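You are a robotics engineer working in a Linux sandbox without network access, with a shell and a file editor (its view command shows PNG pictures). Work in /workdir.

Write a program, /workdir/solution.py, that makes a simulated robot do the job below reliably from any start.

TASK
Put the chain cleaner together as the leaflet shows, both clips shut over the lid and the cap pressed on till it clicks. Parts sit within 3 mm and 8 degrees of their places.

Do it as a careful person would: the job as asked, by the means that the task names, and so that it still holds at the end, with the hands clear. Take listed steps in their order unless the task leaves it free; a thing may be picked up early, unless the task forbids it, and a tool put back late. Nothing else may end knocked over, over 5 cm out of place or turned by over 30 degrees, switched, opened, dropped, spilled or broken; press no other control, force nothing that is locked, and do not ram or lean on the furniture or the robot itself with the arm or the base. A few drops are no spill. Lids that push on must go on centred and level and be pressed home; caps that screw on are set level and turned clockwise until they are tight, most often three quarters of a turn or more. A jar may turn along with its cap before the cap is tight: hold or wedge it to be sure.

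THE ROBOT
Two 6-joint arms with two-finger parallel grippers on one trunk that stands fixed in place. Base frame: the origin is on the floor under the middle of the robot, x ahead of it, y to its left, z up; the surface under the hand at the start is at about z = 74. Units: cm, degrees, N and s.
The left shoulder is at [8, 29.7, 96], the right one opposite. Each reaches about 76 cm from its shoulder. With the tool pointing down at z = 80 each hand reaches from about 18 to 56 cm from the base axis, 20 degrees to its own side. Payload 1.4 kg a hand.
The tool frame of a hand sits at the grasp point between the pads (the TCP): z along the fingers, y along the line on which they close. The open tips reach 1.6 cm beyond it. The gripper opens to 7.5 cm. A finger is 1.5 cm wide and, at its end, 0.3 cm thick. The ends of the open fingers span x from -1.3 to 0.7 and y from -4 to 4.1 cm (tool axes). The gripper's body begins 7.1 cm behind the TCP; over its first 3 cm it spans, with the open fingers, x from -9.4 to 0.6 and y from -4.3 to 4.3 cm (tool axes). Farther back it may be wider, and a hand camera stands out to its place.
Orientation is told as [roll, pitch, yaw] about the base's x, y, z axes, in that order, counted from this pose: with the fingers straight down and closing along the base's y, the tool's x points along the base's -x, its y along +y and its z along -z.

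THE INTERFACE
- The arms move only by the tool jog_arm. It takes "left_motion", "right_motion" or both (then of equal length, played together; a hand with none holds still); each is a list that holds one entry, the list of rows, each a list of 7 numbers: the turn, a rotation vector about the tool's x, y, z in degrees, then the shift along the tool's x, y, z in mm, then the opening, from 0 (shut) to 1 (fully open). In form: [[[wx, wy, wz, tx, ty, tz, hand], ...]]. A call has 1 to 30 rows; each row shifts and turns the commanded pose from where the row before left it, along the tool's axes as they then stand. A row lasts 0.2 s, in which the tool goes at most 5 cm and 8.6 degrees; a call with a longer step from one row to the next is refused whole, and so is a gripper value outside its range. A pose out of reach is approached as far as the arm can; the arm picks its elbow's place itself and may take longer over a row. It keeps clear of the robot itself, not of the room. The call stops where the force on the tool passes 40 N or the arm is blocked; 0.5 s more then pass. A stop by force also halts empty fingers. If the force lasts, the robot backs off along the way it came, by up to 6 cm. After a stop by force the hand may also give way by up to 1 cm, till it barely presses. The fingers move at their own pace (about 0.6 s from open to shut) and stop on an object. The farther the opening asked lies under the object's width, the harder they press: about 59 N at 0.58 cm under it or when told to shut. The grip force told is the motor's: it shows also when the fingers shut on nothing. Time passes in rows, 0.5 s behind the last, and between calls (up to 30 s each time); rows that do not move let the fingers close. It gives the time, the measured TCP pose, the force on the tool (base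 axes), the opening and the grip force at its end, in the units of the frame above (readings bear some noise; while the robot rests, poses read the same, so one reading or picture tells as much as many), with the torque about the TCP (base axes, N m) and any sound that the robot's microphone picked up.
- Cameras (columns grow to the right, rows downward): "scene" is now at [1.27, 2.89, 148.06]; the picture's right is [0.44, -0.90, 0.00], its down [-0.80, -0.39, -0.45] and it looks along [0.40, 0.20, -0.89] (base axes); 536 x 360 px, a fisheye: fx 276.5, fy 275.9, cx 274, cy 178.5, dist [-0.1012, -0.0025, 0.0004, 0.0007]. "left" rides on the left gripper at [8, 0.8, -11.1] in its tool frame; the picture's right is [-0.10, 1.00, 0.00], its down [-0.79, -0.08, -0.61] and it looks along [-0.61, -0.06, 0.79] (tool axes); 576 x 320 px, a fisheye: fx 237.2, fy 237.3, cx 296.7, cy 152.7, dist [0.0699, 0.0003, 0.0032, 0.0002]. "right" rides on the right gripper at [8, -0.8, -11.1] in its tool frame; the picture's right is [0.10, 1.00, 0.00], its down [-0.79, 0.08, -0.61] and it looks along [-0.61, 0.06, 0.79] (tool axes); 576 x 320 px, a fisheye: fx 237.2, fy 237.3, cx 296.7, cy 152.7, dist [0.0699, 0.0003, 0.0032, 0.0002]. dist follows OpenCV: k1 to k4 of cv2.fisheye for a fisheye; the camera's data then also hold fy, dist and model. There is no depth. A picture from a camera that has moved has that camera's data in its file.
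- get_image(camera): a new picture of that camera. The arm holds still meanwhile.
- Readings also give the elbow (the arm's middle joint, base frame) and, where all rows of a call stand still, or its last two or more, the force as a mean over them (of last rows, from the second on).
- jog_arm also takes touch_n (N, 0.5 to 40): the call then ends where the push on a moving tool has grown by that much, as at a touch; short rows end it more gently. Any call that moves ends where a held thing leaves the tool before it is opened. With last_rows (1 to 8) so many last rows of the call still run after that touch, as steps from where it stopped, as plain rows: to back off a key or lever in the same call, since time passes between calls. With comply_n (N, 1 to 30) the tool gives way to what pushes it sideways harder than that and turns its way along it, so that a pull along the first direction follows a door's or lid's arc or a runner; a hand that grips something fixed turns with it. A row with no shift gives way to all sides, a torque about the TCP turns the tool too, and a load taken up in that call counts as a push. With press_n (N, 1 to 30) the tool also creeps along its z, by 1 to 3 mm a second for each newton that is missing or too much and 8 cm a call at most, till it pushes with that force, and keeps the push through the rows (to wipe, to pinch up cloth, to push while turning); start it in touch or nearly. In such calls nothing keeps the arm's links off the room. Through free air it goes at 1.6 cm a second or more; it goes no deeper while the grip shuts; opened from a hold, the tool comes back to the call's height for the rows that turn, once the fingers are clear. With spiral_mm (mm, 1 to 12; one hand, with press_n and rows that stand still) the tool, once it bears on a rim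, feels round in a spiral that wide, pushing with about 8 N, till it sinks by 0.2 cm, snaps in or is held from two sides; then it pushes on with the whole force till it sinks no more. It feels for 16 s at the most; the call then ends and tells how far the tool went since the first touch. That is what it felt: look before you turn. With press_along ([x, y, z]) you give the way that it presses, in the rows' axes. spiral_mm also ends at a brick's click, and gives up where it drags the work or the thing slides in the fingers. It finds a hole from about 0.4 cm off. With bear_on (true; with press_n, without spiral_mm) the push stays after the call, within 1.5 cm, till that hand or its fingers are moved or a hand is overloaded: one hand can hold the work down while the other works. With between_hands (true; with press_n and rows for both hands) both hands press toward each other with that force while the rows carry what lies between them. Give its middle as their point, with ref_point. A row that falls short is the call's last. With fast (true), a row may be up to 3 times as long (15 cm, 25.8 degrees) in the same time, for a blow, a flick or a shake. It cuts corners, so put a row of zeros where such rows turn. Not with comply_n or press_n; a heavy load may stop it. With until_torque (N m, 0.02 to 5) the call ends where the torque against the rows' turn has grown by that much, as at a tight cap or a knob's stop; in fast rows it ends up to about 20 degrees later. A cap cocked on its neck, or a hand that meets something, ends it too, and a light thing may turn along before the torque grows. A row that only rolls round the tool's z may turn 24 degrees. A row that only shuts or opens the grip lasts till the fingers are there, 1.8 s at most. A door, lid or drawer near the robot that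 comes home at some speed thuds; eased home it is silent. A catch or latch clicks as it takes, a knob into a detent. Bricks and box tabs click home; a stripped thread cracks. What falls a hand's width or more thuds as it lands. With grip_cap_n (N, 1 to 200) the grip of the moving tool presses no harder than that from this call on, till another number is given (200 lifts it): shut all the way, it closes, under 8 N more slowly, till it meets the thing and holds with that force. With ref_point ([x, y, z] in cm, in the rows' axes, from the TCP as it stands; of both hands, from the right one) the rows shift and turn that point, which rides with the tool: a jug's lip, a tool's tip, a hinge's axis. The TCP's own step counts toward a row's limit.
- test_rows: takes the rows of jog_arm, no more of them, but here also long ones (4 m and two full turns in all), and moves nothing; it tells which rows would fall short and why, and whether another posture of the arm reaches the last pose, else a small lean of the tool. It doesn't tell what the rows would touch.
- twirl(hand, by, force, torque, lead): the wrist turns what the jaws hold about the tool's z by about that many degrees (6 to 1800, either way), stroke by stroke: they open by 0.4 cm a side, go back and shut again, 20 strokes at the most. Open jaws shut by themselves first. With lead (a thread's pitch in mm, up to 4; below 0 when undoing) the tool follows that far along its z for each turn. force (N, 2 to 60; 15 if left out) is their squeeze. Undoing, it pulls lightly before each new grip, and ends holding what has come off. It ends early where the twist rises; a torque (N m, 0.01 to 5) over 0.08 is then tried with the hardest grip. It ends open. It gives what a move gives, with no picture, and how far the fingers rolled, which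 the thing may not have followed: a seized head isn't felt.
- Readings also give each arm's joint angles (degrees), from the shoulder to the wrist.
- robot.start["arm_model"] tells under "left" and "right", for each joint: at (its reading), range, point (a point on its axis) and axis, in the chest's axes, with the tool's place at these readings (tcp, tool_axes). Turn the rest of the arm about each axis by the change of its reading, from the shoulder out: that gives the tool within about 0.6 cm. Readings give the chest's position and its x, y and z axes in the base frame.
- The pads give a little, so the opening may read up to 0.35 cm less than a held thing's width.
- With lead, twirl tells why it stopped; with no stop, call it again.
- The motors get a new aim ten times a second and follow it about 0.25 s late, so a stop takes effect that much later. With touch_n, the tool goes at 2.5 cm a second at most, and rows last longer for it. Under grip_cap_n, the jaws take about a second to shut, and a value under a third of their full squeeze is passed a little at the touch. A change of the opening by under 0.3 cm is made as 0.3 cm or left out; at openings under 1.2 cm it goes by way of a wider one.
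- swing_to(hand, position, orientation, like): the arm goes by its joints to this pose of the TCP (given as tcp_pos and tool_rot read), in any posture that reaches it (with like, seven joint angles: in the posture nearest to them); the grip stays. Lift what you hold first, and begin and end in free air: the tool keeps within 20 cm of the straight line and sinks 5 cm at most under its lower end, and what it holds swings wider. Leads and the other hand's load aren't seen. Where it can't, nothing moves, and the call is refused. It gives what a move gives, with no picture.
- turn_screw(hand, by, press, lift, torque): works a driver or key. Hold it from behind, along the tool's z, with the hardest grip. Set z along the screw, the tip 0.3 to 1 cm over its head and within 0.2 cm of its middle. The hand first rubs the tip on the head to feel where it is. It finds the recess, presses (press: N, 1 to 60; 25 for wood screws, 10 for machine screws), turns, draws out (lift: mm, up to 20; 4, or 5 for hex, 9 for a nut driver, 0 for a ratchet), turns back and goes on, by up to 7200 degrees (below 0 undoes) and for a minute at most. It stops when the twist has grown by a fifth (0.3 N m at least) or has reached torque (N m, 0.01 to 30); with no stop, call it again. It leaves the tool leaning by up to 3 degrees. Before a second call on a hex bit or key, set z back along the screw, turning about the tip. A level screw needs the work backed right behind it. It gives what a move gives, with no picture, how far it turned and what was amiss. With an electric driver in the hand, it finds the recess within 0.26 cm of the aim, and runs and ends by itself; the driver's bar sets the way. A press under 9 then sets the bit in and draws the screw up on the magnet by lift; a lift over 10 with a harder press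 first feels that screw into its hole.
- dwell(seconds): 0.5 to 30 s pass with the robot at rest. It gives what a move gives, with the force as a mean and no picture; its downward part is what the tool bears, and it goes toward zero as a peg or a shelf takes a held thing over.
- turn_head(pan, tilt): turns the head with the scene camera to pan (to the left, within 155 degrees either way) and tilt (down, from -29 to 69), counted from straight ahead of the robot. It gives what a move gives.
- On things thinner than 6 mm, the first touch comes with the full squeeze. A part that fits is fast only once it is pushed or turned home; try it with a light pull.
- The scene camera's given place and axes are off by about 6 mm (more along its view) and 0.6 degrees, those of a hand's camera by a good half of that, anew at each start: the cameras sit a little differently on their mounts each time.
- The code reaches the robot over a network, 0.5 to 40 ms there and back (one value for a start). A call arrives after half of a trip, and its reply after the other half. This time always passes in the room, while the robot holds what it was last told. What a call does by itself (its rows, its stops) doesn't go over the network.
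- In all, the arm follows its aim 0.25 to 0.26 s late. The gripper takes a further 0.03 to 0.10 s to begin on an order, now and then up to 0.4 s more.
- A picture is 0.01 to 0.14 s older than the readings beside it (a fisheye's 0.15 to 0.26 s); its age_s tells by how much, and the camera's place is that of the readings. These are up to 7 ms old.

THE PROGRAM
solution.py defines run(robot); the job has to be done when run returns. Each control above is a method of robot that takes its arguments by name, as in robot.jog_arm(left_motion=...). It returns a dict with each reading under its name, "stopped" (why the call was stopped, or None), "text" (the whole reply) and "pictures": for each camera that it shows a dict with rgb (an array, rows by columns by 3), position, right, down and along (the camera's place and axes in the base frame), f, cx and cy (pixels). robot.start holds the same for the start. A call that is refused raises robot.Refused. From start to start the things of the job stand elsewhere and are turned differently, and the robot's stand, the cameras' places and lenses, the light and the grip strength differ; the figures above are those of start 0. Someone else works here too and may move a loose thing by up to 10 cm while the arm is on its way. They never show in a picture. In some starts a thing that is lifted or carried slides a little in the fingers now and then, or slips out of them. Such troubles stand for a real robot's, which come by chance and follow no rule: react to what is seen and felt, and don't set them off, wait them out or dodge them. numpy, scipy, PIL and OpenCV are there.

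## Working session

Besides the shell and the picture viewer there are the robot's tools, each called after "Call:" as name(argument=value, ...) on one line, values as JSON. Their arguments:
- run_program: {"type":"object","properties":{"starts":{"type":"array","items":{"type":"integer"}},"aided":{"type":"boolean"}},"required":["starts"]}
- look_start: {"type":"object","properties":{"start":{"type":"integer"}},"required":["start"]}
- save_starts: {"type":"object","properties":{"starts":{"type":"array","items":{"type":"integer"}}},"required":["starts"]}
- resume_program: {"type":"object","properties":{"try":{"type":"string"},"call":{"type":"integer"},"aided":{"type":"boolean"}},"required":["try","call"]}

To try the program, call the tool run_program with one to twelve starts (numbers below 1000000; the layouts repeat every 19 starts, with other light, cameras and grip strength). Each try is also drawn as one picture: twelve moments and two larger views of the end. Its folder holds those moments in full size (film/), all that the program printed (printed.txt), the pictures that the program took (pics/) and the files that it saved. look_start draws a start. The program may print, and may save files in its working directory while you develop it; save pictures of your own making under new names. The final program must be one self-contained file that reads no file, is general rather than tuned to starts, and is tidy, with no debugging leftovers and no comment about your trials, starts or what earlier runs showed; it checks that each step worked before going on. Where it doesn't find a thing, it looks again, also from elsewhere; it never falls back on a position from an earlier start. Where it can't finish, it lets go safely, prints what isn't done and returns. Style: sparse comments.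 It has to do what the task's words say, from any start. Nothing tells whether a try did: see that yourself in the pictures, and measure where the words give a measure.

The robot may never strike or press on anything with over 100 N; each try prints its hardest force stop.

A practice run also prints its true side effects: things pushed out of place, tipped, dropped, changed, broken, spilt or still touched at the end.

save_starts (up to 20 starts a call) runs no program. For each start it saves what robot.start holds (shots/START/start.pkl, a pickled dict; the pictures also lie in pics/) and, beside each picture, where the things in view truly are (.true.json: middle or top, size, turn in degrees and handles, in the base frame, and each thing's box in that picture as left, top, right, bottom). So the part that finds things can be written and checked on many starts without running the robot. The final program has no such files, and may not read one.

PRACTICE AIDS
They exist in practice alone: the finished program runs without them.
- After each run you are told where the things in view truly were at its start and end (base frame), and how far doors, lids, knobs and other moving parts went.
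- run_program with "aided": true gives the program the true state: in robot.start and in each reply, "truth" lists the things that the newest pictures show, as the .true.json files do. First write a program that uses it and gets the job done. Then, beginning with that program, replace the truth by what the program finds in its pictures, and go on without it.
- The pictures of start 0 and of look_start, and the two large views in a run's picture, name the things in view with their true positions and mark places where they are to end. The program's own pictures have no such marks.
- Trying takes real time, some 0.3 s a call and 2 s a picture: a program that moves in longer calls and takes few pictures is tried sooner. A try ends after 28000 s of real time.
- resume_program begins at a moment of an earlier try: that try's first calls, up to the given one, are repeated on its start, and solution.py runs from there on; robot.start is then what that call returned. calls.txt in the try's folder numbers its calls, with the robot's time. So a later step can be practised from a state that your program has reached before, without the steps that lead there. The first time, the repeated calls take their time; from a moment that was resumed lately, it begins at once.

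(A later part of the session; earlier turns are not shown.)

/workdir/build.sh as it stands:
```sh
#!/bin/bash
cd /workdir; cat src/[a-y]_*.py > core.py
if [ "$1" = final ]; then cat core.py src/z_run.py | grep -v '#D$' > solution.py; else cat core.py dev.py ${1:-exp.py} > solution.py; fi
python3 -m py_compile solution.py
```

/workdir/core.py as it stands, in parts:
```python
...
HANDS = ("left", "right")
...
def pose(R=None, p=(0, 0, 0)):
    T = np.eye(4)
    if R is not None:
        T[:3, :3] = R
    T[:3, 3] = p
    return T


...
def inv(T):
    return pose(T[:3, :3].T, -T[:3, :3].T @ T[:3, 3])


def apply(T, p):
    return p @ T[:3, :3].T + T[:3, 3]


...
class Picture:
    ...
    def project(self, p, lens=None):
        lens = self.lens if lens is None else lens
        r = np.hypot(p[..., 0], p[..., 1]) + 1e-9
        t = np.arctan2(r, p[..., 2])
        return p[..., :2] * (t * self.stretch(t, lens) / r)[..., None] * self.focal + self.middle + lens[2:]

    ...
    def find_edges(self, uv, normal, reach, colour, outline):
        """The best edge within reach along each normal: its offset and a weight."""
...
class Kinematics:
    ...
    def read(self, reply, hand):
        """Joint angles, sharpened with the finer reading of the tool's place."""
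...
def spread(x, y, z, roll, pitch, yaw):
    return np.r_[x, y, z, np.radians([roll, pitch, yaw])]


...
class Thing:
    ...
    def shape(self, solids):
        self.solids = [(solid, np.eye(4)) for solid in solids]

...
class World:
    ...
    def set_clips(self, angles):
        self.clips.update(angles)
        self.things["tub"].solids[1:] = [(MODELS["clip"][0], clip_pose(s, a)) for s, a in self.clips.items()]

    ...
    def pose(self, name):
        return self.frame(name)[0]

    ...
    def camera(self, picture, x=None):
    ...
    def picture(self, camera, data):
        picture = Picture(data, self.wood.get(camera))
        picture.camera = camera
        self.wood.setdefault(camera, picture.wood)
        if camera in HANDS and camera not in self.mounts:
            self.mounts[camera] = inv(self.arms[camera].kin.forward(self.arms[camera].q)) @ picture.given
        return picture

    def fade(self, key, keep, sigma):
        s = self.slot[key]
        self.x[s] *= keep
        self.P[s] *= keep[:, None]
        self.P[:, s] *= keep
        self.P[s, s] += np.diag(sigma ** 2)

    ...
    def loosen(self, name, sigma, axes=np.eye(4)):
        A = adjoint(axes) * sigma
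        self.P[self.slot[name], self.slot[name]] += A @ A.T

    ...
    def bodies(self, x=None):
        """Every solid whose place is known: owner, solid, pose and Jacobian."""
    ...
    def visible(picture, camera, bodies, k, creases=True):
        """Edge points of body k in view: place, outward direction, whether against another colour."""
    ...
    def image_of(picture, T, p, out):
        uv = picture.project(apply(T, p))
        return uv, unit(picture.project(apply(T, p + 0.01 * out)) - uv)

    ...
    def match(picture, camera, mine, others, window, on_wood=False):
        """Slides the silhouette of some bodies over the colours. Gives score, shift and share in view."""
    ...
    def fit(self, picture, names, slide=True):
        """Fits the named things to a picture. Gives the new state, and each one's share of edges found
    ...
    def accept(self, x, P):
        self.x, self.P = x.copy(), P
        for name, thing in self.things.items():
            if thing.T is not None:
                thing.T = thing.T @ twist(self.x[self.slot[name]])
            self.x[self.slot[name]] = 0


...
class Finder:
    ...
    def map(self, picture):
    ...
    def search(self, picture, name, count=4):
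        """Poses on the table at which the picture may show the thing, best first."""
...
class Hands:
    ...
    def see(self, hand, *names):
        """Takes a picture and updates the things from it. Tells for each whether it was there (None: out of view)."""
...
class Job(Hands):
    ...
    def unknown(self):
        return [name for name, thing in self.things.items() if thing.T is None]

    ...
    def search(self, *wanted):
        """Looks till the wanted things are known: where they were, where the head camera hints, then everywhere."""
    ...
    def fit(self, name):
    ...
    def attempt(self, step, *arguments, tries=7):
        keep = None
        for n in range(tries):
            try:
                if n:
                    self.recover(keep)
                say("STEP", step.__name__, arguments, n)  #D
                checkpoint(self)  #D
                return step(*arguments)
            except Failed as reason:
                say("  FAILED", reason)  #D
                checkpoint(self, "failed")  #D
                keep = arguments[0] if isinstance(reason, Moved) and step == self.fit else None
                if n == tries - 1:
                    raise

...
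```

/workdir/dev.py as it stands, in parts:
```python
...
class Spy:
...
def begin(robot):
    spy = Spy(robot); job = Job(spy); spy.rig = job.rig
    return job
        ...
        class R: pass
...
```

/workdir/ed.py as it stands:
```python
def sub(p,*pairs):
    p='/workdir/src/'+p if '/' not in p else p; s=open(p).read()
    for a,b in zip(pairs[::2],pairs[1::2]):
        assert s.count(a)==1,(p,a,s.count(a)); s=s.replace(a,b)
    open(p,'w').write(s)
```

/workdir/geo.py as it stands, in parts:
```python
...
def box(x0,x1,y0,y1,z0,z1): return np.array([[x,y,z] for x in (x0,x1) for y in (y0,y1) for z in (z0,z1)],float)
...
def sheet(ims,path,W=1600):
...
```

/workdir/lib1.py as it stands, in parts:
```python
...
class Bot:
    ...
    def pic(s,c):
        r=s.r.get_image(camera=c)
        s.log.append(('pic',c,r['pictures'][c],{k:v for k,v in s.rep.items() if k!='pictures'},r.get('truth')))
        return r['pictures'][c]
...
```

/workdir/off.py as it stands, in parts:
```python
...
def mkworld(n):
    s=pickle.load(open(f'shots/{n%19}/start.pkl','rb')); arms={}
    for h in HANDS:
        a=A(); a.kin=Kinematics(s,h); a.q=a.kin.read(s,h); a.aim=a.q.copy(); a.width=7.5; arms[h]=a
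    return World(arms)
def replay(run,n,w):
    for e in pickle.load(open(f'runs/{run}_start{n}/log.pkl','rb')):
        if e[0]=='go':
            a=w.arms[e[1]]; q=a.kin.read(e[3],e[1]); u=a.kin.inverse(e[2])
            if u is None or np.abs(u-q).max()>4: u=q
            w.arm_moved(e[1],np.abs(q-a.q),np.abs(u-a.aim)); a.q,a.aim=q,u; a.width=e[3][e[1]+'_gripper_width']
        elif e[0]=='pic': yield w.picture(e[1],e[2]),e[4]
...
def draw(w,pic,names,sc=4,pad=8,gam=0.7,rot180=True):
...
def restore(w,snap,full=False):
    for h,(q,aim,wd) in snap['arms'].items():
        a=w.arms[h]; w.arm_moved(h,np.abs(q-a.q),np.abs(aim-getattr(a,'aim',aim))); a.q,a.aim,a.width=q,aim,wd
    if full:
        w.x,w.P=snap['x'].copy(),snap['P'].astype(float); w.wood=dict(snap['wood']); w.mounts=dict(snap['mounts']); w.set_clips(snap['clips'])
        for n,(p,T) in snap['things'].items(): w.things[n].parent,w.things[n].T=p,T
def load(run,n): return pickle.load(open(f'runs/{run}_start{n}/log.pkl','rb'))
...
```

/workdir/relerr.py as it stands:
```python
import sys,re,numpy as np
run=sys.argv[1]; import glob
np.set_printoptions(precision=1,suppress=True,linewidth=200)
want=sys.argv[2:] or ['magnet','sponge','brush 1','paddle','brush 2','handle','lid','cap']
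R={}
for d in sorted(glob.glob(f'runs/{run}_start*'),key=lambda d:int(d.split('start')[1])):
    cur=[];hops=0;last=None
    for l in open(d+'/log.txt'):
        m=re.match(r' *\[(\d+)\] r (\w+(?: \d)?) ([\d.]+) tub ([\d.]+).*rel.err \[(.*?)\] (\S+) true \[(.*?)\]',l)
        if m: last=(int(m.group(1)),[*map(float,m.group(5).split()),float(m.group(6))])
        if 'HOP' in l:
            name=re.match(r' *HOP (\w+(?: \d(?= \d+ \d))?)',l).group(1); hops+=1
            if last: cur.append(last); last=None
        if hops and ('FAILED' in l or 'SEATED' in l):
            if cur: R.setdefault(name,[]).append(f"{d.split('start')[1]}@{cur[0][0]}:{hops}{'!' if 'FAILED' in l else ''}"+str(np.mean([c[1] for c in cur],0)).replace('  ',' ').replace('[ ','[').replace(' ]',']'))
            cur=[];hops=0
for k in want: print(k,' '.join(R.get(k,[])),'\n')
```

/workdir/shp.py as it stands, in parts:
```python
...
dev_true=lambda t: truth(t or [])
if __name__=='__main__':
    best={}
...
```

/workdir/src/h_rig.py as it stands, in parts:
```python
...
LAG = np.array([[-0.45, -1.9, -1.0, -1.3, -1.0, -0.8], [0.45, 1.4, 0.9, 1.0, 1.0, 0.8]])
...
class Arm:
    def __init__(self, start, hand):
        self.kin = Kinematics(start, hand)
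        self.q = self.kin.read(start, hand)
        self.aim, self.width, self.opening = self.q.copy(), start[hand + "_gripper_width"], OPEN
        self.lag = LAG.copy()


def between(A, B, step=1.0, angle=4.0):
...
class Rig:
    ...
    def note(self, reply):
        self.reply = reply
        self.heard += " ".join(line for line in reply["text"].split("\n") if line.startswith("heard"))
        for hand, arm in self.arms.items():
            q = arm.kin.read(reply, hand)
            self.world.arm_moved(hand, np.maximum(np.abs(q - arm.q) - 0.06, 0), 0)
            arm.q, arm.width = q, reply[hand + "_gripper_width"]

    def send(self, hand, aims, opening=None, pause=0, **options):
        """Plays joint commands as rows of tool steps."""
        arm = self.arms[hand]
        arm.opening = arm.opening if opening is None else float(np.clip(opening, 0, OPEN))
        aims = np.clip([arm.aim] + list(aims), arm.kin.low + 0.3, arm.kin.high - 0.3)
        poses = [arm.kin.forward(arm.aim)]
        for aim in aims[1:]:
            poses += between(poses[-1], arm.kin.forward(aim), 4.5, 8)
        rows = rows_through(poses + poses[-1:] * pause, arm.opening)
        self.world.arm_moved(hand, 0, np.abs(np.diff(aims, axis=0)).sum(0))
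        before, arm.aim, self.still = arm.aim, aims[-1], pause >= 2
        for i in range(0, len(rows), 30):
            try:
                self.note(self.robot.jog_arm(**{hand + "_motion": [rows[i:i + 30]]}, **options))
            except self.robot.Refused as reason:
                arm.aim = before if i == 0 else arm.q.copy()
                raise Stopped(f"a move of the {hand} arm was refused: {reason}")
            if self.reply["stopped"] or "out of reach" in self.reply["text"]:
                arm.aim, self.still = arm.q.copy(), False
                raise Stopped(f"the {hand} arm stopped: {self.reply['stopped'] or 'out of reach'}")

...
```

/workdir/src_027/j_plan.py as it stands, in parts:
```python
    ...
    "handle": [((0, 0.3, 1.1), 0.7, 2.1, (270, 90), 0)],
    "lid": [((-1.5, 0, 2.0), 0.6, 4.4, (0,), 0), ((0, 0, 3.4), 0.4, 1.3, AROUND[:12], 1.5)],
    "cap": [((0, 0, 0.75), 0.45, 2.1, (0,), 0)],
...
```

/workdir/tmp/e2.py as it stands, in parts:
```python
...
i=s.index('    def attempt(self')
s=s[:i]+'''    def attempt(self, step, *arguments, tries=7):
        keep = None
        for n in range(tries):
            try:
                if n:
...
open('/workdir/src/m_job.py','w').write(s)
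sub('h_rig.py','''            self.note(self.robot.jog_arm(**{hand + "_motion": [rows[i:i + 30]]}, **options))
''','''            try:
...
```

```bash
cd /workdir && python3 - <<'E'
from ed import sub
sub('h_rig.py',
'''        self.lag = LAG.copy()

''','''        self.lag, self.adrift = LAG.copy(), False

''',
'''        arm = self.arms[hand]
        arm.opening = arm.opening if''','''        arm = self.arms[hand]
        if arm.adrift:
            self.reset_command(hand)
        arm.opening = arm.opening if''',
'''                arm.aim = before if i == 0 else arm.q.copy()
''','''                arm.aim, arm.adrift = (before, arm.adrift) if i == 0 else (arm.q.copy(), True)
''',
'''                arm.aim, self.still = arm.q.copy(), False
''','''                arm.aim, arm.adrift, self.still = arm.q.copy(), True, False
''',
'''    def send(self, hand, aims,''','''    def reset_command(self, hand):
        """After a stop the arm's command is unknown. A swing to where it stands makes it known again."""
        arm, q = self.arms[hand], self.arms[hand].q
        position, orientation, like = (list(self.reply[hand + key]) for key in ("_tcp_pos", "_tool_rot", "_joint angles"))
        try:
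            self.note(self.robot.swing_to(hand=hand, position=position, orientation=orientation, like=like))
            arm.aim, arm.adrift = q, False
        except self.robot.Refused:
            arm.adrift = True

    def send(self, hand, aims,''')
sub('j_plan.py','''"lid": [((-1.5, 0, 2.0), 0.6, 4.4, (0,), 0),''','''"lid": [((-1.5, 0, 2.25), 0.5, 4.4, (0,), 0),''')
E
python3 relerr.py 028 lid magnet cap; grep -v "stops so far" runs/028_start4/log.txt | awk '/\[617\]/,/\[690\]/' | cut -c1-130 | head -70
```

```text
lid 4@512:12![-1.1 -0.8 0.3 1.3] 4@623:12![-2.7 -0.7 1.4 2.1] 4@721:12![-0.8 -0.4 0.5 2.2] 4@827:12![-2.4 -0.9 0.5 2.6] 4@926:12![-2.1 -0.6 0.5 3.1] 4@1024:7[-1.1 -0.4 0.8 0.2] 5@590:12![-2.4 -0.2 0.6 -2.6] 5@695:12![-0.6 -0.4 0.4 1.2] 5@820:6[-0. -0.4 0.3 0.] 7@601:12![-2.1 -0.1 0.1 -2.9] 8@713:7[0. -0.6 0.2 1.2] 9@576:6[-0.2 -0.1 0. -0.3] 10@792:12![0.7 -0.7 0.9 -0.8] 10@912:4[0.1 -0.5 0. -1.1] 11@753:8[-1. -1.4 1.5 0.6] 

magnet 4@159:1[-0.7 -0.3 0.1 0.6] 5@163:1![-0.2 -1.7 -4.1 -0.3] 5@233:2[-0.2 0.2 0. -0.8] 6@145:1[-0.3 -0.2 -0.4 0.2] 7@168:1[-0.1 -0.1 -0.5 0.3] 8@113:1[0.1 -0.5 -0.4 0.4] 9@146:1[0.4 -0.1 0.1 0.] 10@175:12![-0.6 -2.1 0.4 1.1] 10@371:2[-0.5 -1. -0.2 1.9] 11@134:12![0.4 1.7 -0.3 -1.8] 11@318:4[1.5 1.7 -0.1 -1.4] 12@231:12![0.2 -0.3 -0.2 0.6] 12@449:12![0.3 -0.5 0.5 0.7] 12@634:12![0.2 -0.6 0.2 0.8] 12@817:12![0.1 -1.1 0.1 0.8] 12@1002:12![0.1 -0.9 -0.1 0.4] 12@1187:12![-0.2 0.7 2.1 0.3] 12@1372:12![0.1 1. 0.4 0.1] 13@131:1![0.4 -0.8 0.2 -0.1] 13@203:12![-0. -0.4 0.4 -0.4] 13@391:12![0. -0.2 0.3 0.3] 13@600:8![-0.2 3.2 -1.6 -0.3] 

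cap 4@1080:12![-0.2 0.  0.4 -0.1] 5@867:1[0.2 -0.4 0.8 -0.4] 8@763:1[1.2 -0.8 0.5 -0.2] 9@622:1[0.1 -0.5 0.6 0.1] 10@951:1[0.5 -0.5 1.  0.] 11@836:1[-0.6 -1.6 0.4 -0.2] 

      [617] r lid 0.58 tub 0.64 rel.err [2.8 0.1 1.4] 2.0 true [ 3.5 -0.1  9. ] y-2 t1
      MOVED lid 0.76
      [622] l lid 0.95 tub 0.53 rel.err [-2.7 -0.1  1.3] 1.8 true [-0.9  0.4  8. ] y-2 t1
      [623] r lid 0.58 tub 0.63 rel.err [-2.7 -0.2  1.1] 1.8 true [-0.9  0.4  8. ] y-2 t1
    HOP lid 0 4 [-0. -0. -0.] [ 1.3  0.1 -0.2] 1.5
    HOP lid 1 1 [-0. -0. -0.] [ 0.6  0.9 -0.1] 1.7
      [633] l lid 0.93 tub 0.64 rel.err [-3.4 -0.   1.6] 2.1 true [5.4 0.5 9. ] y-2 t1
      [634] r lid 0.56 tub 0.63 rel.err [-3.4 -0.   1.5] 2.1 true [5.4 0.5 9. ] y-2 t1
    HOP lid 2 2 [-0. -0. -0.] [-0.5  0.4  0.1] 1.9
    HOP lid 3 2 [ 0.  -0.2  0.1] [0.3 1.  0.1] 1.9
      [643] l lid 0.93 tub 0.66 rel.err [-2.6  0.2  1.3] 2.2 true [4.4 0.2 8. ] y-2 t1
      [644] r lid 0.51 tub 0.62 rel.err [-2.6  0.2  1.3] 2.1 true [4.4 0.2 8. ] y-2 t1
    HOP lid 4 2 [ 0.  -0.2  0.1] [ 0.4 -0.2  0.1] 1.4
    HOP lid 5 2 [-0.2 -0.1 -0.2] [-0.1 -0.2 -0.2] 1.3
      [653] l lid 0.93 tub 0.55 rel.err [-2.3 -1.2  1.7] 2.8 true [4.1 1.1 8. ] y-2 t1
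      [654] r lid 0.51 tub 0.63 rel.err [-2.2 -1.2  1.6] 2.7 true [4.1 1.1 8. ] y-2 t1
    HOP lid 6 0 [ 0.1 -0.   0.5] [-0.3 -0.1  0.7] 1.7
    HOP lid 7 2 [-0.2  0.2 -0.5] [-0.3  0.2 -0.8] 1.6
      [661] l lid 0.91 tub 0.64 rel.err [-2.4 -1.6  1.4] 1.9 true [ 4.5  2.5 10. ] y-3 t1
      [662] r lid 0.60 tub 0.73 rel.err [-2.4 -1.7  1.2] 1.8 true [ 4.5  2.5 10. ] y-3 t1
    HOP lid 8 3 [-0.1 -0.5  0.1] [-0.9 -0.6  0.1] 1.4
    HOP lid 9 8 [0.2 0.  0.3] [-1.  -0.9  0.3] 1.2
      [678] l lid 0.93 tub 0.54 rel.err [-2.9 -1.1  1.5] 2.5 true [4.2 0.3 8. ] y-1 t1
      [679] r lid 0.52 tub 0.62 rel.err [-2.8 -1.1  1.5] 2.4 true [4.2 0.3 8. ] y-1 t1
    HOP lid 10 2 [0.2 0.  0.3] [-1.  -0.   0.4] 1.5
    HOP lid 11 0 [0.2 0.  0.3] [-0.5  0.1  0.5] 1.5
  FAILED the lid does not go in
  <checkpoint 685 failed>
      MOVED lid 0.79
      [692] l lid 0.96 err [-2.8 -6.5  0.8] -0.0
    set down 0.03 0.2
      [697] l lid 0.87 err [-2.6 -6.6  0.5] -0.5
STEP fit ('lid',) 3
  <checkpoint 697 >
      [699] l lid 0.78 err [-2.6 -6.7  0.5] -0.5
      [701] l lid 0.89 err [-2.7 -6.3  0.5] -0.4
      [703] l lid 0.97 err [-2.4 -6.4  0.5] -0.5
    took lid width 4.37 22.8
      [705] l lid 0.97 err [-2.7 -6.1 -0.4] -0.4
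      [707] l lid 0.96 err [-1.7 -7.3  0.5] -0.6
  <checkpoint 707 insert>
      [709] l lid 0.90 tub 0.66 rel.err [-1.8 -0.7  0.9] 2.1 true [ 3.   0.8 34. ] y-3 t1
      view (np.float64(4.7893097765048465), array([ 56.7,  32.3, 109. ,   0.7,  56.3, -50.9]), array([ 19. , 437.8,  17.1,  24.8, 
      [713] l lid 0.89 tub 0.69 rel.err [-1.9 -0.8  0.9] 2.0 true [ 3.   0.8 34. ] y-3 t1
      [714] r lid 0.71 tub 0.70 rel.err [-1.9 -0.7  1. ] 2.0 true [ 3.   0.8 34. ] y-3 t1
      [716] l lid 0.94 tub 0.52 rel.err [-1.9 -0.1  1.4] 1.9 true [ 5.5 -0.3  9. ] y-2 t1
      [717] r lid 0.58 tub 0.71 rel.err [-1.9 -0.1  1.4] 1.9 true [ 5.5 -0.3  9. ] y-2 t1
      [720] l lid 0.93 tub 0.55 rel.err [-2.7 -1.   0.8] 1.9 true [5.2 0.6 8. ] y-2 t1
      [721] r lid 0.62 tub 0.68 rel.err [-2.7 -1.   0.8] 1.9 true [5.2 0.6 8. ] y-2 t1
    HOP lid 0 0 [-0.  0.  0.] [ 1.4  0.4 -0. ] 1.3
    HOP lid 1 1 [-0.   0.   0.1] [ 0.4  0.1 -0.1] 1.4
      [727] l lid 0.93 tub 0.57 rel.err [-2.4 -0.4  0.5] 2.7 true [ 5.2  0.6 10. ] y-2 t1
      [728] r lid 0.60 tub 0.71 rel.err [-2.4 -0.4  0.5] 2.5 true [ 5.2  0.6 10. ] y-2 t1
    HOP lid 2 1 [-0.2 -0.1  0.1] [ 0.4  0.5 -0.1] 2.0
    HOP lid 3 6 [-0.1 -0.2  0.2] [-0.1 -0.3 -0. ] 2.4
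      [740] l lid 0.92 tub 0.62 rel.err [-2.3  0.   0.7] 3.4 true [ 4.2  0.3 10. ] y-3 t1
      MOVED lid 0.52
      [741] r lid 0.79 tub 0.72 rel.err [2.8 0.  0.7] 3.3 true [ 4.2  0.3 10. ] y-3 t1
    HOP lid 4 5 [ 0.  -0.1  0.4] [ 2.1 -0.2  0.5] 1.9
    HOP lid 5 3 [ 0.  -0.1  0.4] [ 0.7 -0.1  0.4] 2.1
      MOVED lid 0.78
      [754] l lid 0.96 tub 0.55 rel.err [-3.7 -0.2  0.6] 3.1 true [ 0.2 -0.2 10. ] y-3 t1
      MOVED lid 0.54
      [755] r lid 0.73 tub 0.73 rel.err [ 1.6 -0.2  0.3] 2.4 true [ 0.2 -0.2 10. ] y-3 t1
    HOP lid 6 2 [-0.2  0.2  0.3] [0.7 0.3 0.2] 1.7
    HOP lid 7 6 [-0.3  0.1  0.2] [ 0.1 -0.5  0.2] 1.9
      MOVED lid 0.77
      [768] l lid 0.96 tub 0.55 rel.err [-3.1 -0.3  0.6] 1.9 true [ 0.2 -0.2 10. ] y-2 t1
      [769] r lid 0.61 tub 0.74 rel.err [-3.2 -0.4  0.4] 1.5 true [ 0.2 -0.2 10. ] y-2 t1
    HOP lid 8 3 [-0.1  0.1 -0.4] [ 0.7  0.6 -0.5] 1.8
```

```bash
cd /workdir && ./build.sh && export OMP_NUM_THREADS=1 OPENBLAS_NUM_THREADS=1 && python3 show.py 028 4 lid,tub,+40 2.2 622 623 754 755
```

```text
(no output)
```

View /workdir/tmp/s.png

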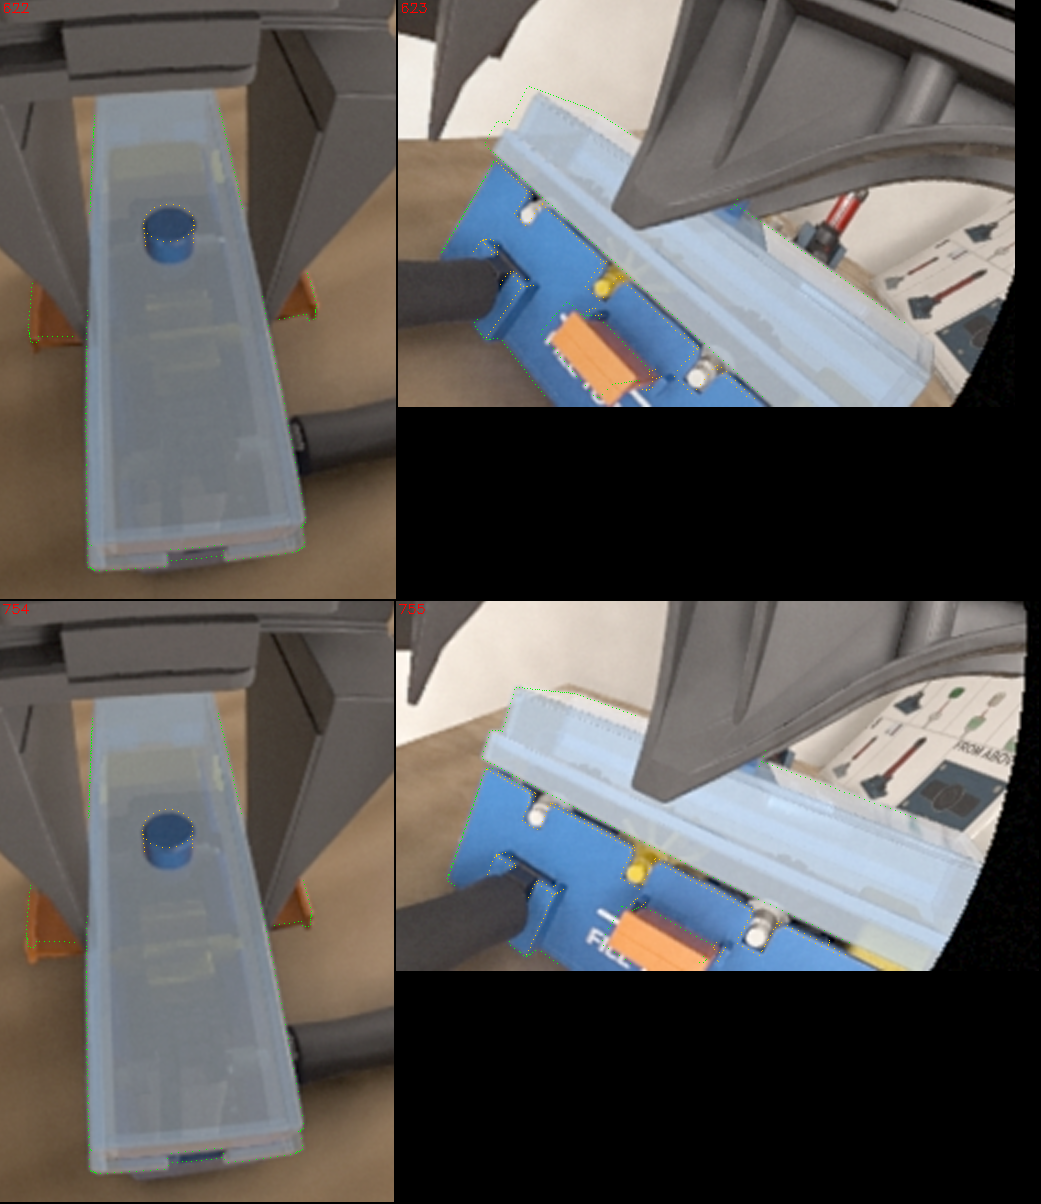

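```bash
cd /workdir && cat > rep.py <<'E'
# rep.py RUN parts starts [-v] : replay insertion windows offline with the current see()
import sys,re,time,pickle,os
import numpy as np
src=open('core.py').read()+open('dev.py').read(); G={'__name__':'x'}; exec(compile(src,'coredev','exec'),G); globals().update({k:v for k,v in G.items() if k!='__name__'})
np.set_printoptions(precision=1,suppress=True,linewidth=200)
V='-v' in sys.argv; OUT=[]
G['say']=lambda *a: OUT.append(' '.join(map(str,a)))
class Fake:
    Refused=ValueError
    def __init__(s,n): s.start=pickle.load(open(f'shots/{n%19}/start.pkl','rb'))
def windows(run,n):
    cur=None; step=None
    for l in open(f'runs/{run}_start{n}/log.txt'):
        m=re.match(r"STEP fit \('(.*)',\)",l)
        if m: step=m.group(1)
        m=re.search(r'<checkpoint (\d+) insert',l)
        if m: cur=[step,[],int(m.group(1)),None]
        m=re.match(r' *\[(\d+)\] [lr]( |$)',l)
        if m and cur: cur[1].append(int(m.group(1)))
        if cur and 'HOP' in l and cur[3] is None: cur[3]=cur[1][-1]
        if cur and ('FAILED' in l or 'DOWN' in l):
            if cur[3]: yield cur
            cur=None
def setstate(w,snap):
    w.x,w.P=snap['x'].copy(),snap['P'].astype(float); w.wood=dict(snap['wood']); w.mounts=dict(snap['mounts']); w.set_clips(snap['clips'])
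    for k,(p,T) in snap['things'].items(): w.things[k].parent,w.things[k].T=p,T
def play(run,n,L,CK,win,most=12,hook=None):
    name,calls,ck,first=win
    job=begin(Fake(n)); w=job.world; spy=job.rig.robot; c=pickle.loads(CK[ck])
    for k,v in c['things'].items(): w.things[k].pads,w.things[k].width=v['pads'],v['width']
    for h,v in c['arms'].items(): vars(job.rig.arms[h].kin).update(v['kin'])
    es=[e for e in L if e[0]=='pic' and e[5] in calls][:most]; prev=None; errs=[]; firstr=True
    for e in es:
        s=e[3]
        for h,(q,aim,wd) in s['arms'].items(): a=w.arms[h]; a.q,a.aim,a.width=q,aim,wd
        if prev is None: setstate(w,s)
        else:
            for h in HANDS:
                sl=w.slot['play',h]; keep=np.clip(s['x'][sl]/(prev['x'][sl]+1e-15),0,1); w.fade(('play',h),keep,G['PLAY']*np.sqrt(1-keep**2))
            for k in w.things:
                sl=w.slot[k]; D=(s['P'][sl,sl]-prev['P'][sl,sl]).astype(float); ev,U=np.linalg.eigh(D); w.P[sl,sl]+=(U*ev.clip(0))@U.T
        prev=e[6]; spy.truth=e[4]; spy.n=e[5]; G['LOG'][:]=[e]; spy.last=0
        job.rig.look=lambda cam: w.picture(cam,e[2])
        if hook: hook(job,e,firstr and e[1]=='right',name)
        if e[1]=='right': firstr=False
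        job.see(e[1],*([name,'tub']+['lid']*(name=='cap')))
        m=re.search(r'rel.err \[(.*?)\] (\S+)',OUT[-1])
        if m and e[5]>=first and e[1]=='right': errs.append([*map(float,m.group(1).split()),float(m.group(2))])
    return np.array(errs),job
def default_hook(job,e,arrive,name):
    if arrive and hasattr(job,'unsettle_arm'): job.unsettle_arm('right')
if __name__=='__main__':
    run,parts,starts=sys.argv[1],sys.argv[2].replace('_',' ').split(','),[int(s) for s in sys.argv[3].split(',')]
    only=[int(a[1:]) for a in sys.argv if a[0]=='@']; R={}
    for n in starts:
        L=pickle.load(open(f'runs/{run}_start{n}/log.pkl','rb')); CK=pickle.load(open(f'runs/{run}_start{n}/check.pkl','rb')); cnt={}
        for win in windows(run,n):
            if (win[0] in parts or parts==['all']) and (not only or win[3] in only):
                cnt[win[0]]=cnt.get(win[0],0)+1
                if cnt[win[0]]>3 and not only: continue
                OUT.clear(); errs,_=play(run,n,L,CK,win,hook=default_hook)
                if V: print('\n'.join(o[:125] for o in OUT))
                if len(errs): R.setdefault(win[0],[]).append((f'{n}@{win[3]}',errs.mean(0)))
    for k,v in R.items():
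        A=np.array([e for _,e in v]); print(k,' '.join(t+str(e).replace('  ',' ').replace('[ ','[').replace(' ]',']') for t,e in v),'\n   rms',np.round(np.sqrt((A**2).mean(0)),2).tolist())
E
export OMP_NUM_THREADS=1 OPENBLAS_NUM_THREADS=1; time python3 rep.py 028 lid 5,7 -v @590 @601
```

```text
      MOVED tub 0.36
      [578] l lid 0.66 tub 0.71 rel.err [-4.4 -0.6 -0.9] -6.5 true [-2.5 -0.3 33. ] y1 t1
      [583] l lid 0.68 tub 0.72 rel.err [-4.4 -0.6 -0.7] -6.4 true [-2.5 -0.3 33. ] y1 t1
      MOVED tub 0.4
      [584] r lid 0.88 tub 0.80 rel.err [-0.1  0.7 -0.1] -0.3 true [-2.5 -0.3 33. ] y1 t1
      [586] l lid 0.70 tub 0.35 rel.err [ 0.5 -0.8 -0.1] -0.3 true [-0.5  0.2  9. ] y0 t1
      MOVED lid 0.39
      [587] r lid 0.71 tub 0.86 rel.err [-1.3 -0.8  0.2] -0.3 true [-0.5  0.2  9. ] y0 t1
      MOVED tub 0.3
      [589] l lid 0.70 tub 0.58 rel.err [-4.  -0.4  0.9] -2.8 true [3.6 0.1 8. ] y0 t1
      [590] r lid 0.63 tub 0.66 rel.err [-3.7 -0.5  0.7] -2.8 true [3.6 0.1 8. ] y0 t1
      [600] l lid 0.71 tub 0.59 rel.err [-3.8 -0.1  0.9] -3.8 true [ 3.8 -0.9  7. ] y3 t0
      [601] r lid 0.72 tub 0.62 rel.err [-3.6 -0.   0.6] -3.9 true [ 3.8 -0.9  7. ] y3 t0
      [611] l lid 0.72 tub 0.55 rel.err [-3.1 -0.1  0.3] -3.5 true [ 5.  -0.7  9. ] y3 t1
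      [612] r lid 0.78 tub 0.63 rel.err [-3.1 -0.1  0.4] -3.5 true [ 5.  -0.7  9. ] y3 t1
      [620] l lid 0.68 tub 0.49 rel.err [-3.5 -0.4  0.9] -3.4 true [ 4.  -0.9  8. ] y3 t1
      [585] l lid 0.88 tub 0.44 rel.err [-3.1 -0.4  0.4] -1.9 true [ 2.   0.5 33. ] y2 t1
      [592] l lid 0.90 tub 0.50 rel.err [-3.1 -0.5  0.6] -1.9 true [ 2.   0.5 33. ] y2 t1
      [593] r lid 0.59 tub 0.74 rel.err [-3.1 -0.5  0.5] -1.7 true [ 2.   0.5 33. ] y2 t1
      [595] l lid 0.90 tub 0.34 rel.err [-3.3 -0.8 -0.1] -1.0 true [ 6.   1.2 10. ] y1 t1
      [596] r lid 0.56 tub 0.89 rel.err [-3.3 -0.8 -0.1] -1.0 true [ 6.   1.2 10. ] y1 t1
      MOVED tub 0.37
      [600] l lid 0.91 tub 0.50 rel.err [-3.5 -0.6  0.6] -3.3 true [5.2 0.1 8. ] y1 t1
      MOVED lid 0.49
      [601] r lid 0.76 tub 0.66 rel.err [-2.3 -0.6  0.4] -3.1 true [5.2 0.1 8. ] y1 t1
      [612] l lid 0.91 tub 0.45 rel.err [-2.9  0.4  0.1] -3.4 true [ 4.5 -1.2 12. ] y2 t2
      [613] r lid 0.57 tub 0.60 rel.err [-2.9  0.4  0.1] -3.3 true [ 4.5 -1.2 12. ] y2 t2
      [625] l lid 0.93 tub 0.56 rel.err [-3.7  0.4  0.5] -4.1 true [ 4.5 -1.2 10. ] y3 t2
      MOVED lid 0.41
      [626] r lid 0.80 tub 0.58 rel.err [-2.2  0.3 -0. ] -3.9 true [ 4.5 -1.2 10. ] y3 t2
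      [634] l lid 0.82 tub 0.51 rel.err [-2.2  0.3 -0.4] -3.4 true [ 3.5 -1.3 11. ] y4 t2
lid 5@590[-3.5 -0.2 0.6 -3.4] 7@601[-2.5 0.  0.2 -3.4] 
   rms [3.01, 0.14, 0.42, 3.42]
real	0m14.911s
user	0m13.273s
sys	0m0.986s
```

```bash
cd /workdir && export OMP_NUM_THREADS=1 OPENBLAS_NUM_THREADS=1; python3 show.py 028 5 lid,tub,+45 2.0 578 586 589 && cp tmp/s.png tmp/a.png && python3 show.py 028 7 lid,tub,+45 2.0 585 595 600 && python3 -c "
import cv2,numpy as np
a,b=cv2.imread('tmp/a.png'),cv2.imread('tmp/s.png'); W=max(a.shape[1],b.shape[1])
cv2.imwrite('tmp/s.png',np.vstack([np.pad(i,((0,0),(0,W-i.shape[1]),(0,0))) for i in (a,b)]))"
```

```text
(no output)
```

View /workdir/tmp/s.png

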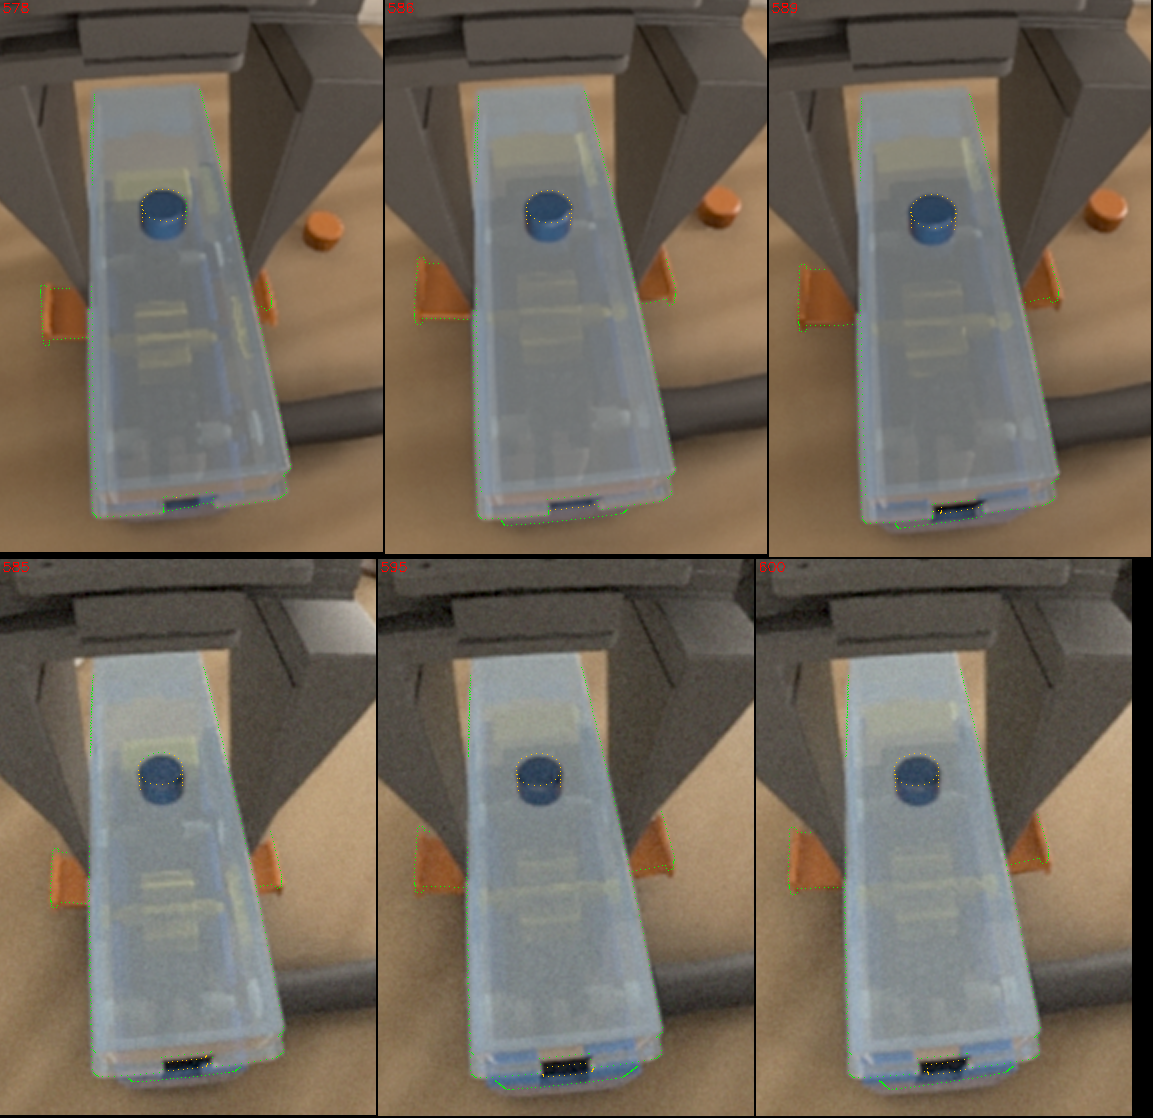

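```bash
cd /workdir && export OMP_NUM_THREADS=1 OPENBLAS_NUM_THREADS=1; cat > t31.py <<'E'
from off import *
import re
ims=[]
for n in (4,5,7,8,9,10,11):
    calls=[]; step=None
    for l in open(f'runs/028_start{n}/log.txt'):
        m=re.match(r"STEP fit \('(.*)',\)",l)
        if m: step=m.group(1)
        m=re.match(r' *\[(\d+)\] ([lr]) .* tub ([\d.]+) rel',l)
        if m and step in('sponge','brush 1','handle'): calls.append((int(m.group(1)),m.group(2),step))
    want={}
    for c,h,s in calls: want.setdefault((h,s),c)
    w=mkworld(n); out=f'{n}:'
    for e in load('028',n):
        if e[0]=='pic' and e[5] in want.values():
            restore(w,e[6],True); pic=w.picture(e[1],e[2]); tub=w.things['tub']; keep=list(tub.solids); tub.solids=keep[:1]
            w.loosen('tub',spread(.1,.1,.05,.3,.3,1)); x,P,sh=w.fit(pic,['tub']); w.accept(x,P); tub.solids=keep; res={1:[],-1:[]}
            A=np.arange(68,96,2)
            for a in A:
                w.set_clips({1:a,-1:a}); cam=w.camera(pic)[0]; B=w.bodies()
                for k,s in ((1,1),(2,-1)):
                    p,o,ol=w.visible(pic,cam,B,k)
                    if len(p)<15: res[s].append(0); continue
                    uv,nm=w.image_of(pic,inv(cam)@B[k][2],p,o); m,wt=pic.find_edges(uv,nm,3,'orange',ol); res[s].append((wt*np.exp(-m*m/1.0)).mean())
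            out+=f' {e[1][0]}{e[5]}:'+','.join(f'{A[np.argmax(res[s])]}({max(res[s]):.1f})' if max(res[s])>.1 else '-' for s in (1,-1))
            w.set_clips({1:80,-1:80})
            if n in(5,7) and e[5] in (want.get(('l','brush 1')),want.get(('r','sponge'))):
                cam=w.camera(pic)[0]; U=pic.project(apply(inv(cam)@w.pose('tub'),box(-1,2.6,-5.4,5.4,3,4.4))); sc=5
                im=draw(w,pic,['tub'],sc,None,rot180=False); a=(np.maximum(U.min(0)-4,0)*sc).astype(int); b=((U.max(0)+4)*sc).astype(int); ims.append(cv2.rotate(im[a[1]:b[1],a[0]:b[0]],cv2.ROTATE_180))
    print(out)
cv2.imwrite('tmp/s.png',sheet(ims,2))
E
sed -n '/def sheet/,/^$/p' geo.py; python3 t31.py
```

```text
def sheet(ims,path,W=1600):
    ims=[i for i in ims if i.size]; rows=[[]]
    for i in ims:
        if rows[-1] and sum(j.shape[1] for j in rows[-1])+i.shape[1]>W: rows.append([])
        rows[-1].append(i[:,:W])
    out=[]
    for r in rows:
        H=max(i.shape[0] for i in r); x=np.hstack([cv2.copyMakeBorder(i,0,H-i.shape[0],0,0,0) for i in r])
        out.append(cv2.copyMakeBorder(x,0,0,0,W-x.shape[1],0))
    cv2.imwrite(path,np.vstack(out))

4: l192:72(0.4),84(0.5) r197:68(0.1),80(0.4) l276:78(0.6),76(0.5) r281:76(0.1),- l389:-,76(0.4) r394:-,80(0.4)
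5: l286:70(0.5),72(0.5) r291:-,80(0.7) l384:84(0.5),76(0.5) r389:-,80(0.3) l521:-,76(0.4) r526:-,82(0.6)
7: l203:68(0.5),74(0.5) r210:-,80(0.6) l304:78(0.5),76(0.6) r310:-,80(0.5) l431:-,72(0.4) r442:-,82(0.6)
8: l146:68(0.5),76(0.5) r151:-,80(0.5) l206:82(0.6),74(0.5) r211:80(0.2),84(0.2) l348:-,76(0.4) r353:-,82(0.5)
9: l177:72(0.5),74(0.6) r183:-,80(0.7) l230:82(0.6),76(0.5) r234:-,78(0.3) l395:-,76(0.5) r433:-,82(0.6)
10: l424:72(0.4),80(0.5) r429:-,82(0.5) l476:88(0.4),80(0.4) r481:-,82(0.4) l682:-,76(0.5) r687:-,82(0.5)
11: l380:70(0.5),76(0.6) r385:-,82(0.5) l457:82(0.5),76(0.5) r462:-,- l623:-,78(0.5) r628:-,82(0.5)Traceback (most recent call last):
  File "/workdir/t31.py", line 31, in <module>
    cv2.imwrite('tmp/s.png',sheet(ims,2))
                            ~~~~~^^^^^^^
  File "/workdir/geo.py", line 117, in sheet
    cv2.imwrite(path,np.vstack(out))
    ~~~~~~~~~~~^^^^^^^^^^^^^^^^^^^^^
cv2.error: OpenCV(4.12.0) :-1: error: (-5:Bad argument) in function 'imwrite'
> Overload resolution failed:
>  - Expected 'filename' to be a str or path-like object
>  - Expected 'filename' to be a str or path-like object
```

View /workdir/tmp/s.png

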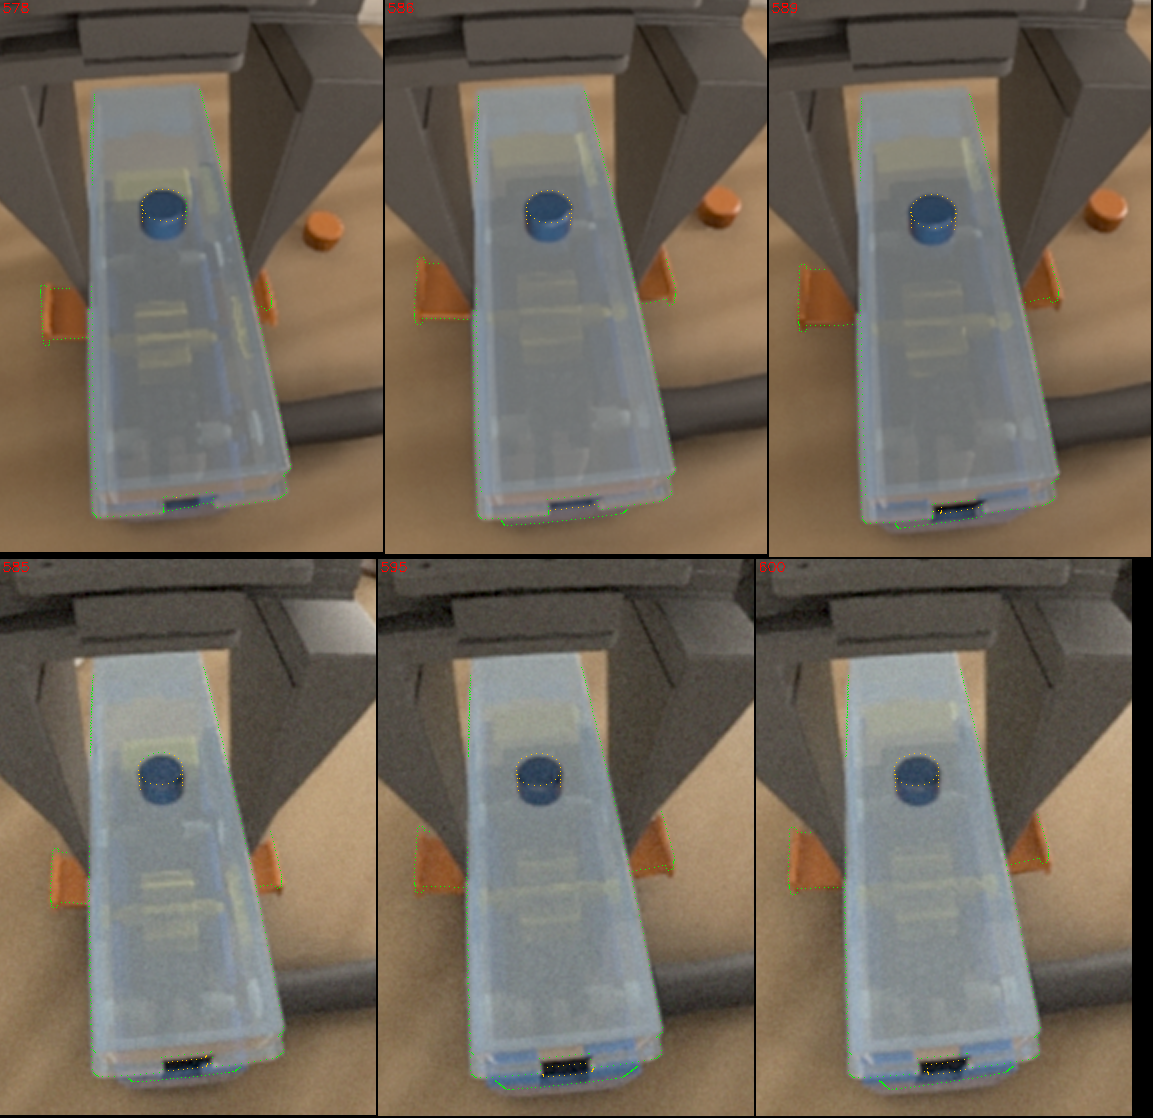

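```bash
cd /workdir && export OMP_NUM_THREADS=1 OPENBLAS_NUM_THREADS=1; sed -i "s/cv2.imwrite('tmp\/s.png',sheet(ims,2))/sheet(ims,'tmp\/s.png',1400)/; s/for n in (4,5,7,8,9,10,11)/for n in (5,9)/; s/if n in(5,7) and e\[5\] in (.*):/if e[5] in (want.get(('l','brush 1')),want.get(('l','sponge'))):/" t31.py; python3 t31.py
```

```text
5: l286:70(0.5),72(0.5) r291:-,80(0.7) l384:84(0.5),76(0.5) r389:-,80(0.3) l521:-,76(0.4) r526:-,82(0.6)
9: l177:72(0.5),74(0.6) r183:-,80(0.7) l230:82(0.6),76(0.5) r234:-,78(0.3) l395:-,76(0.5) r433:-,82(0.6)
```

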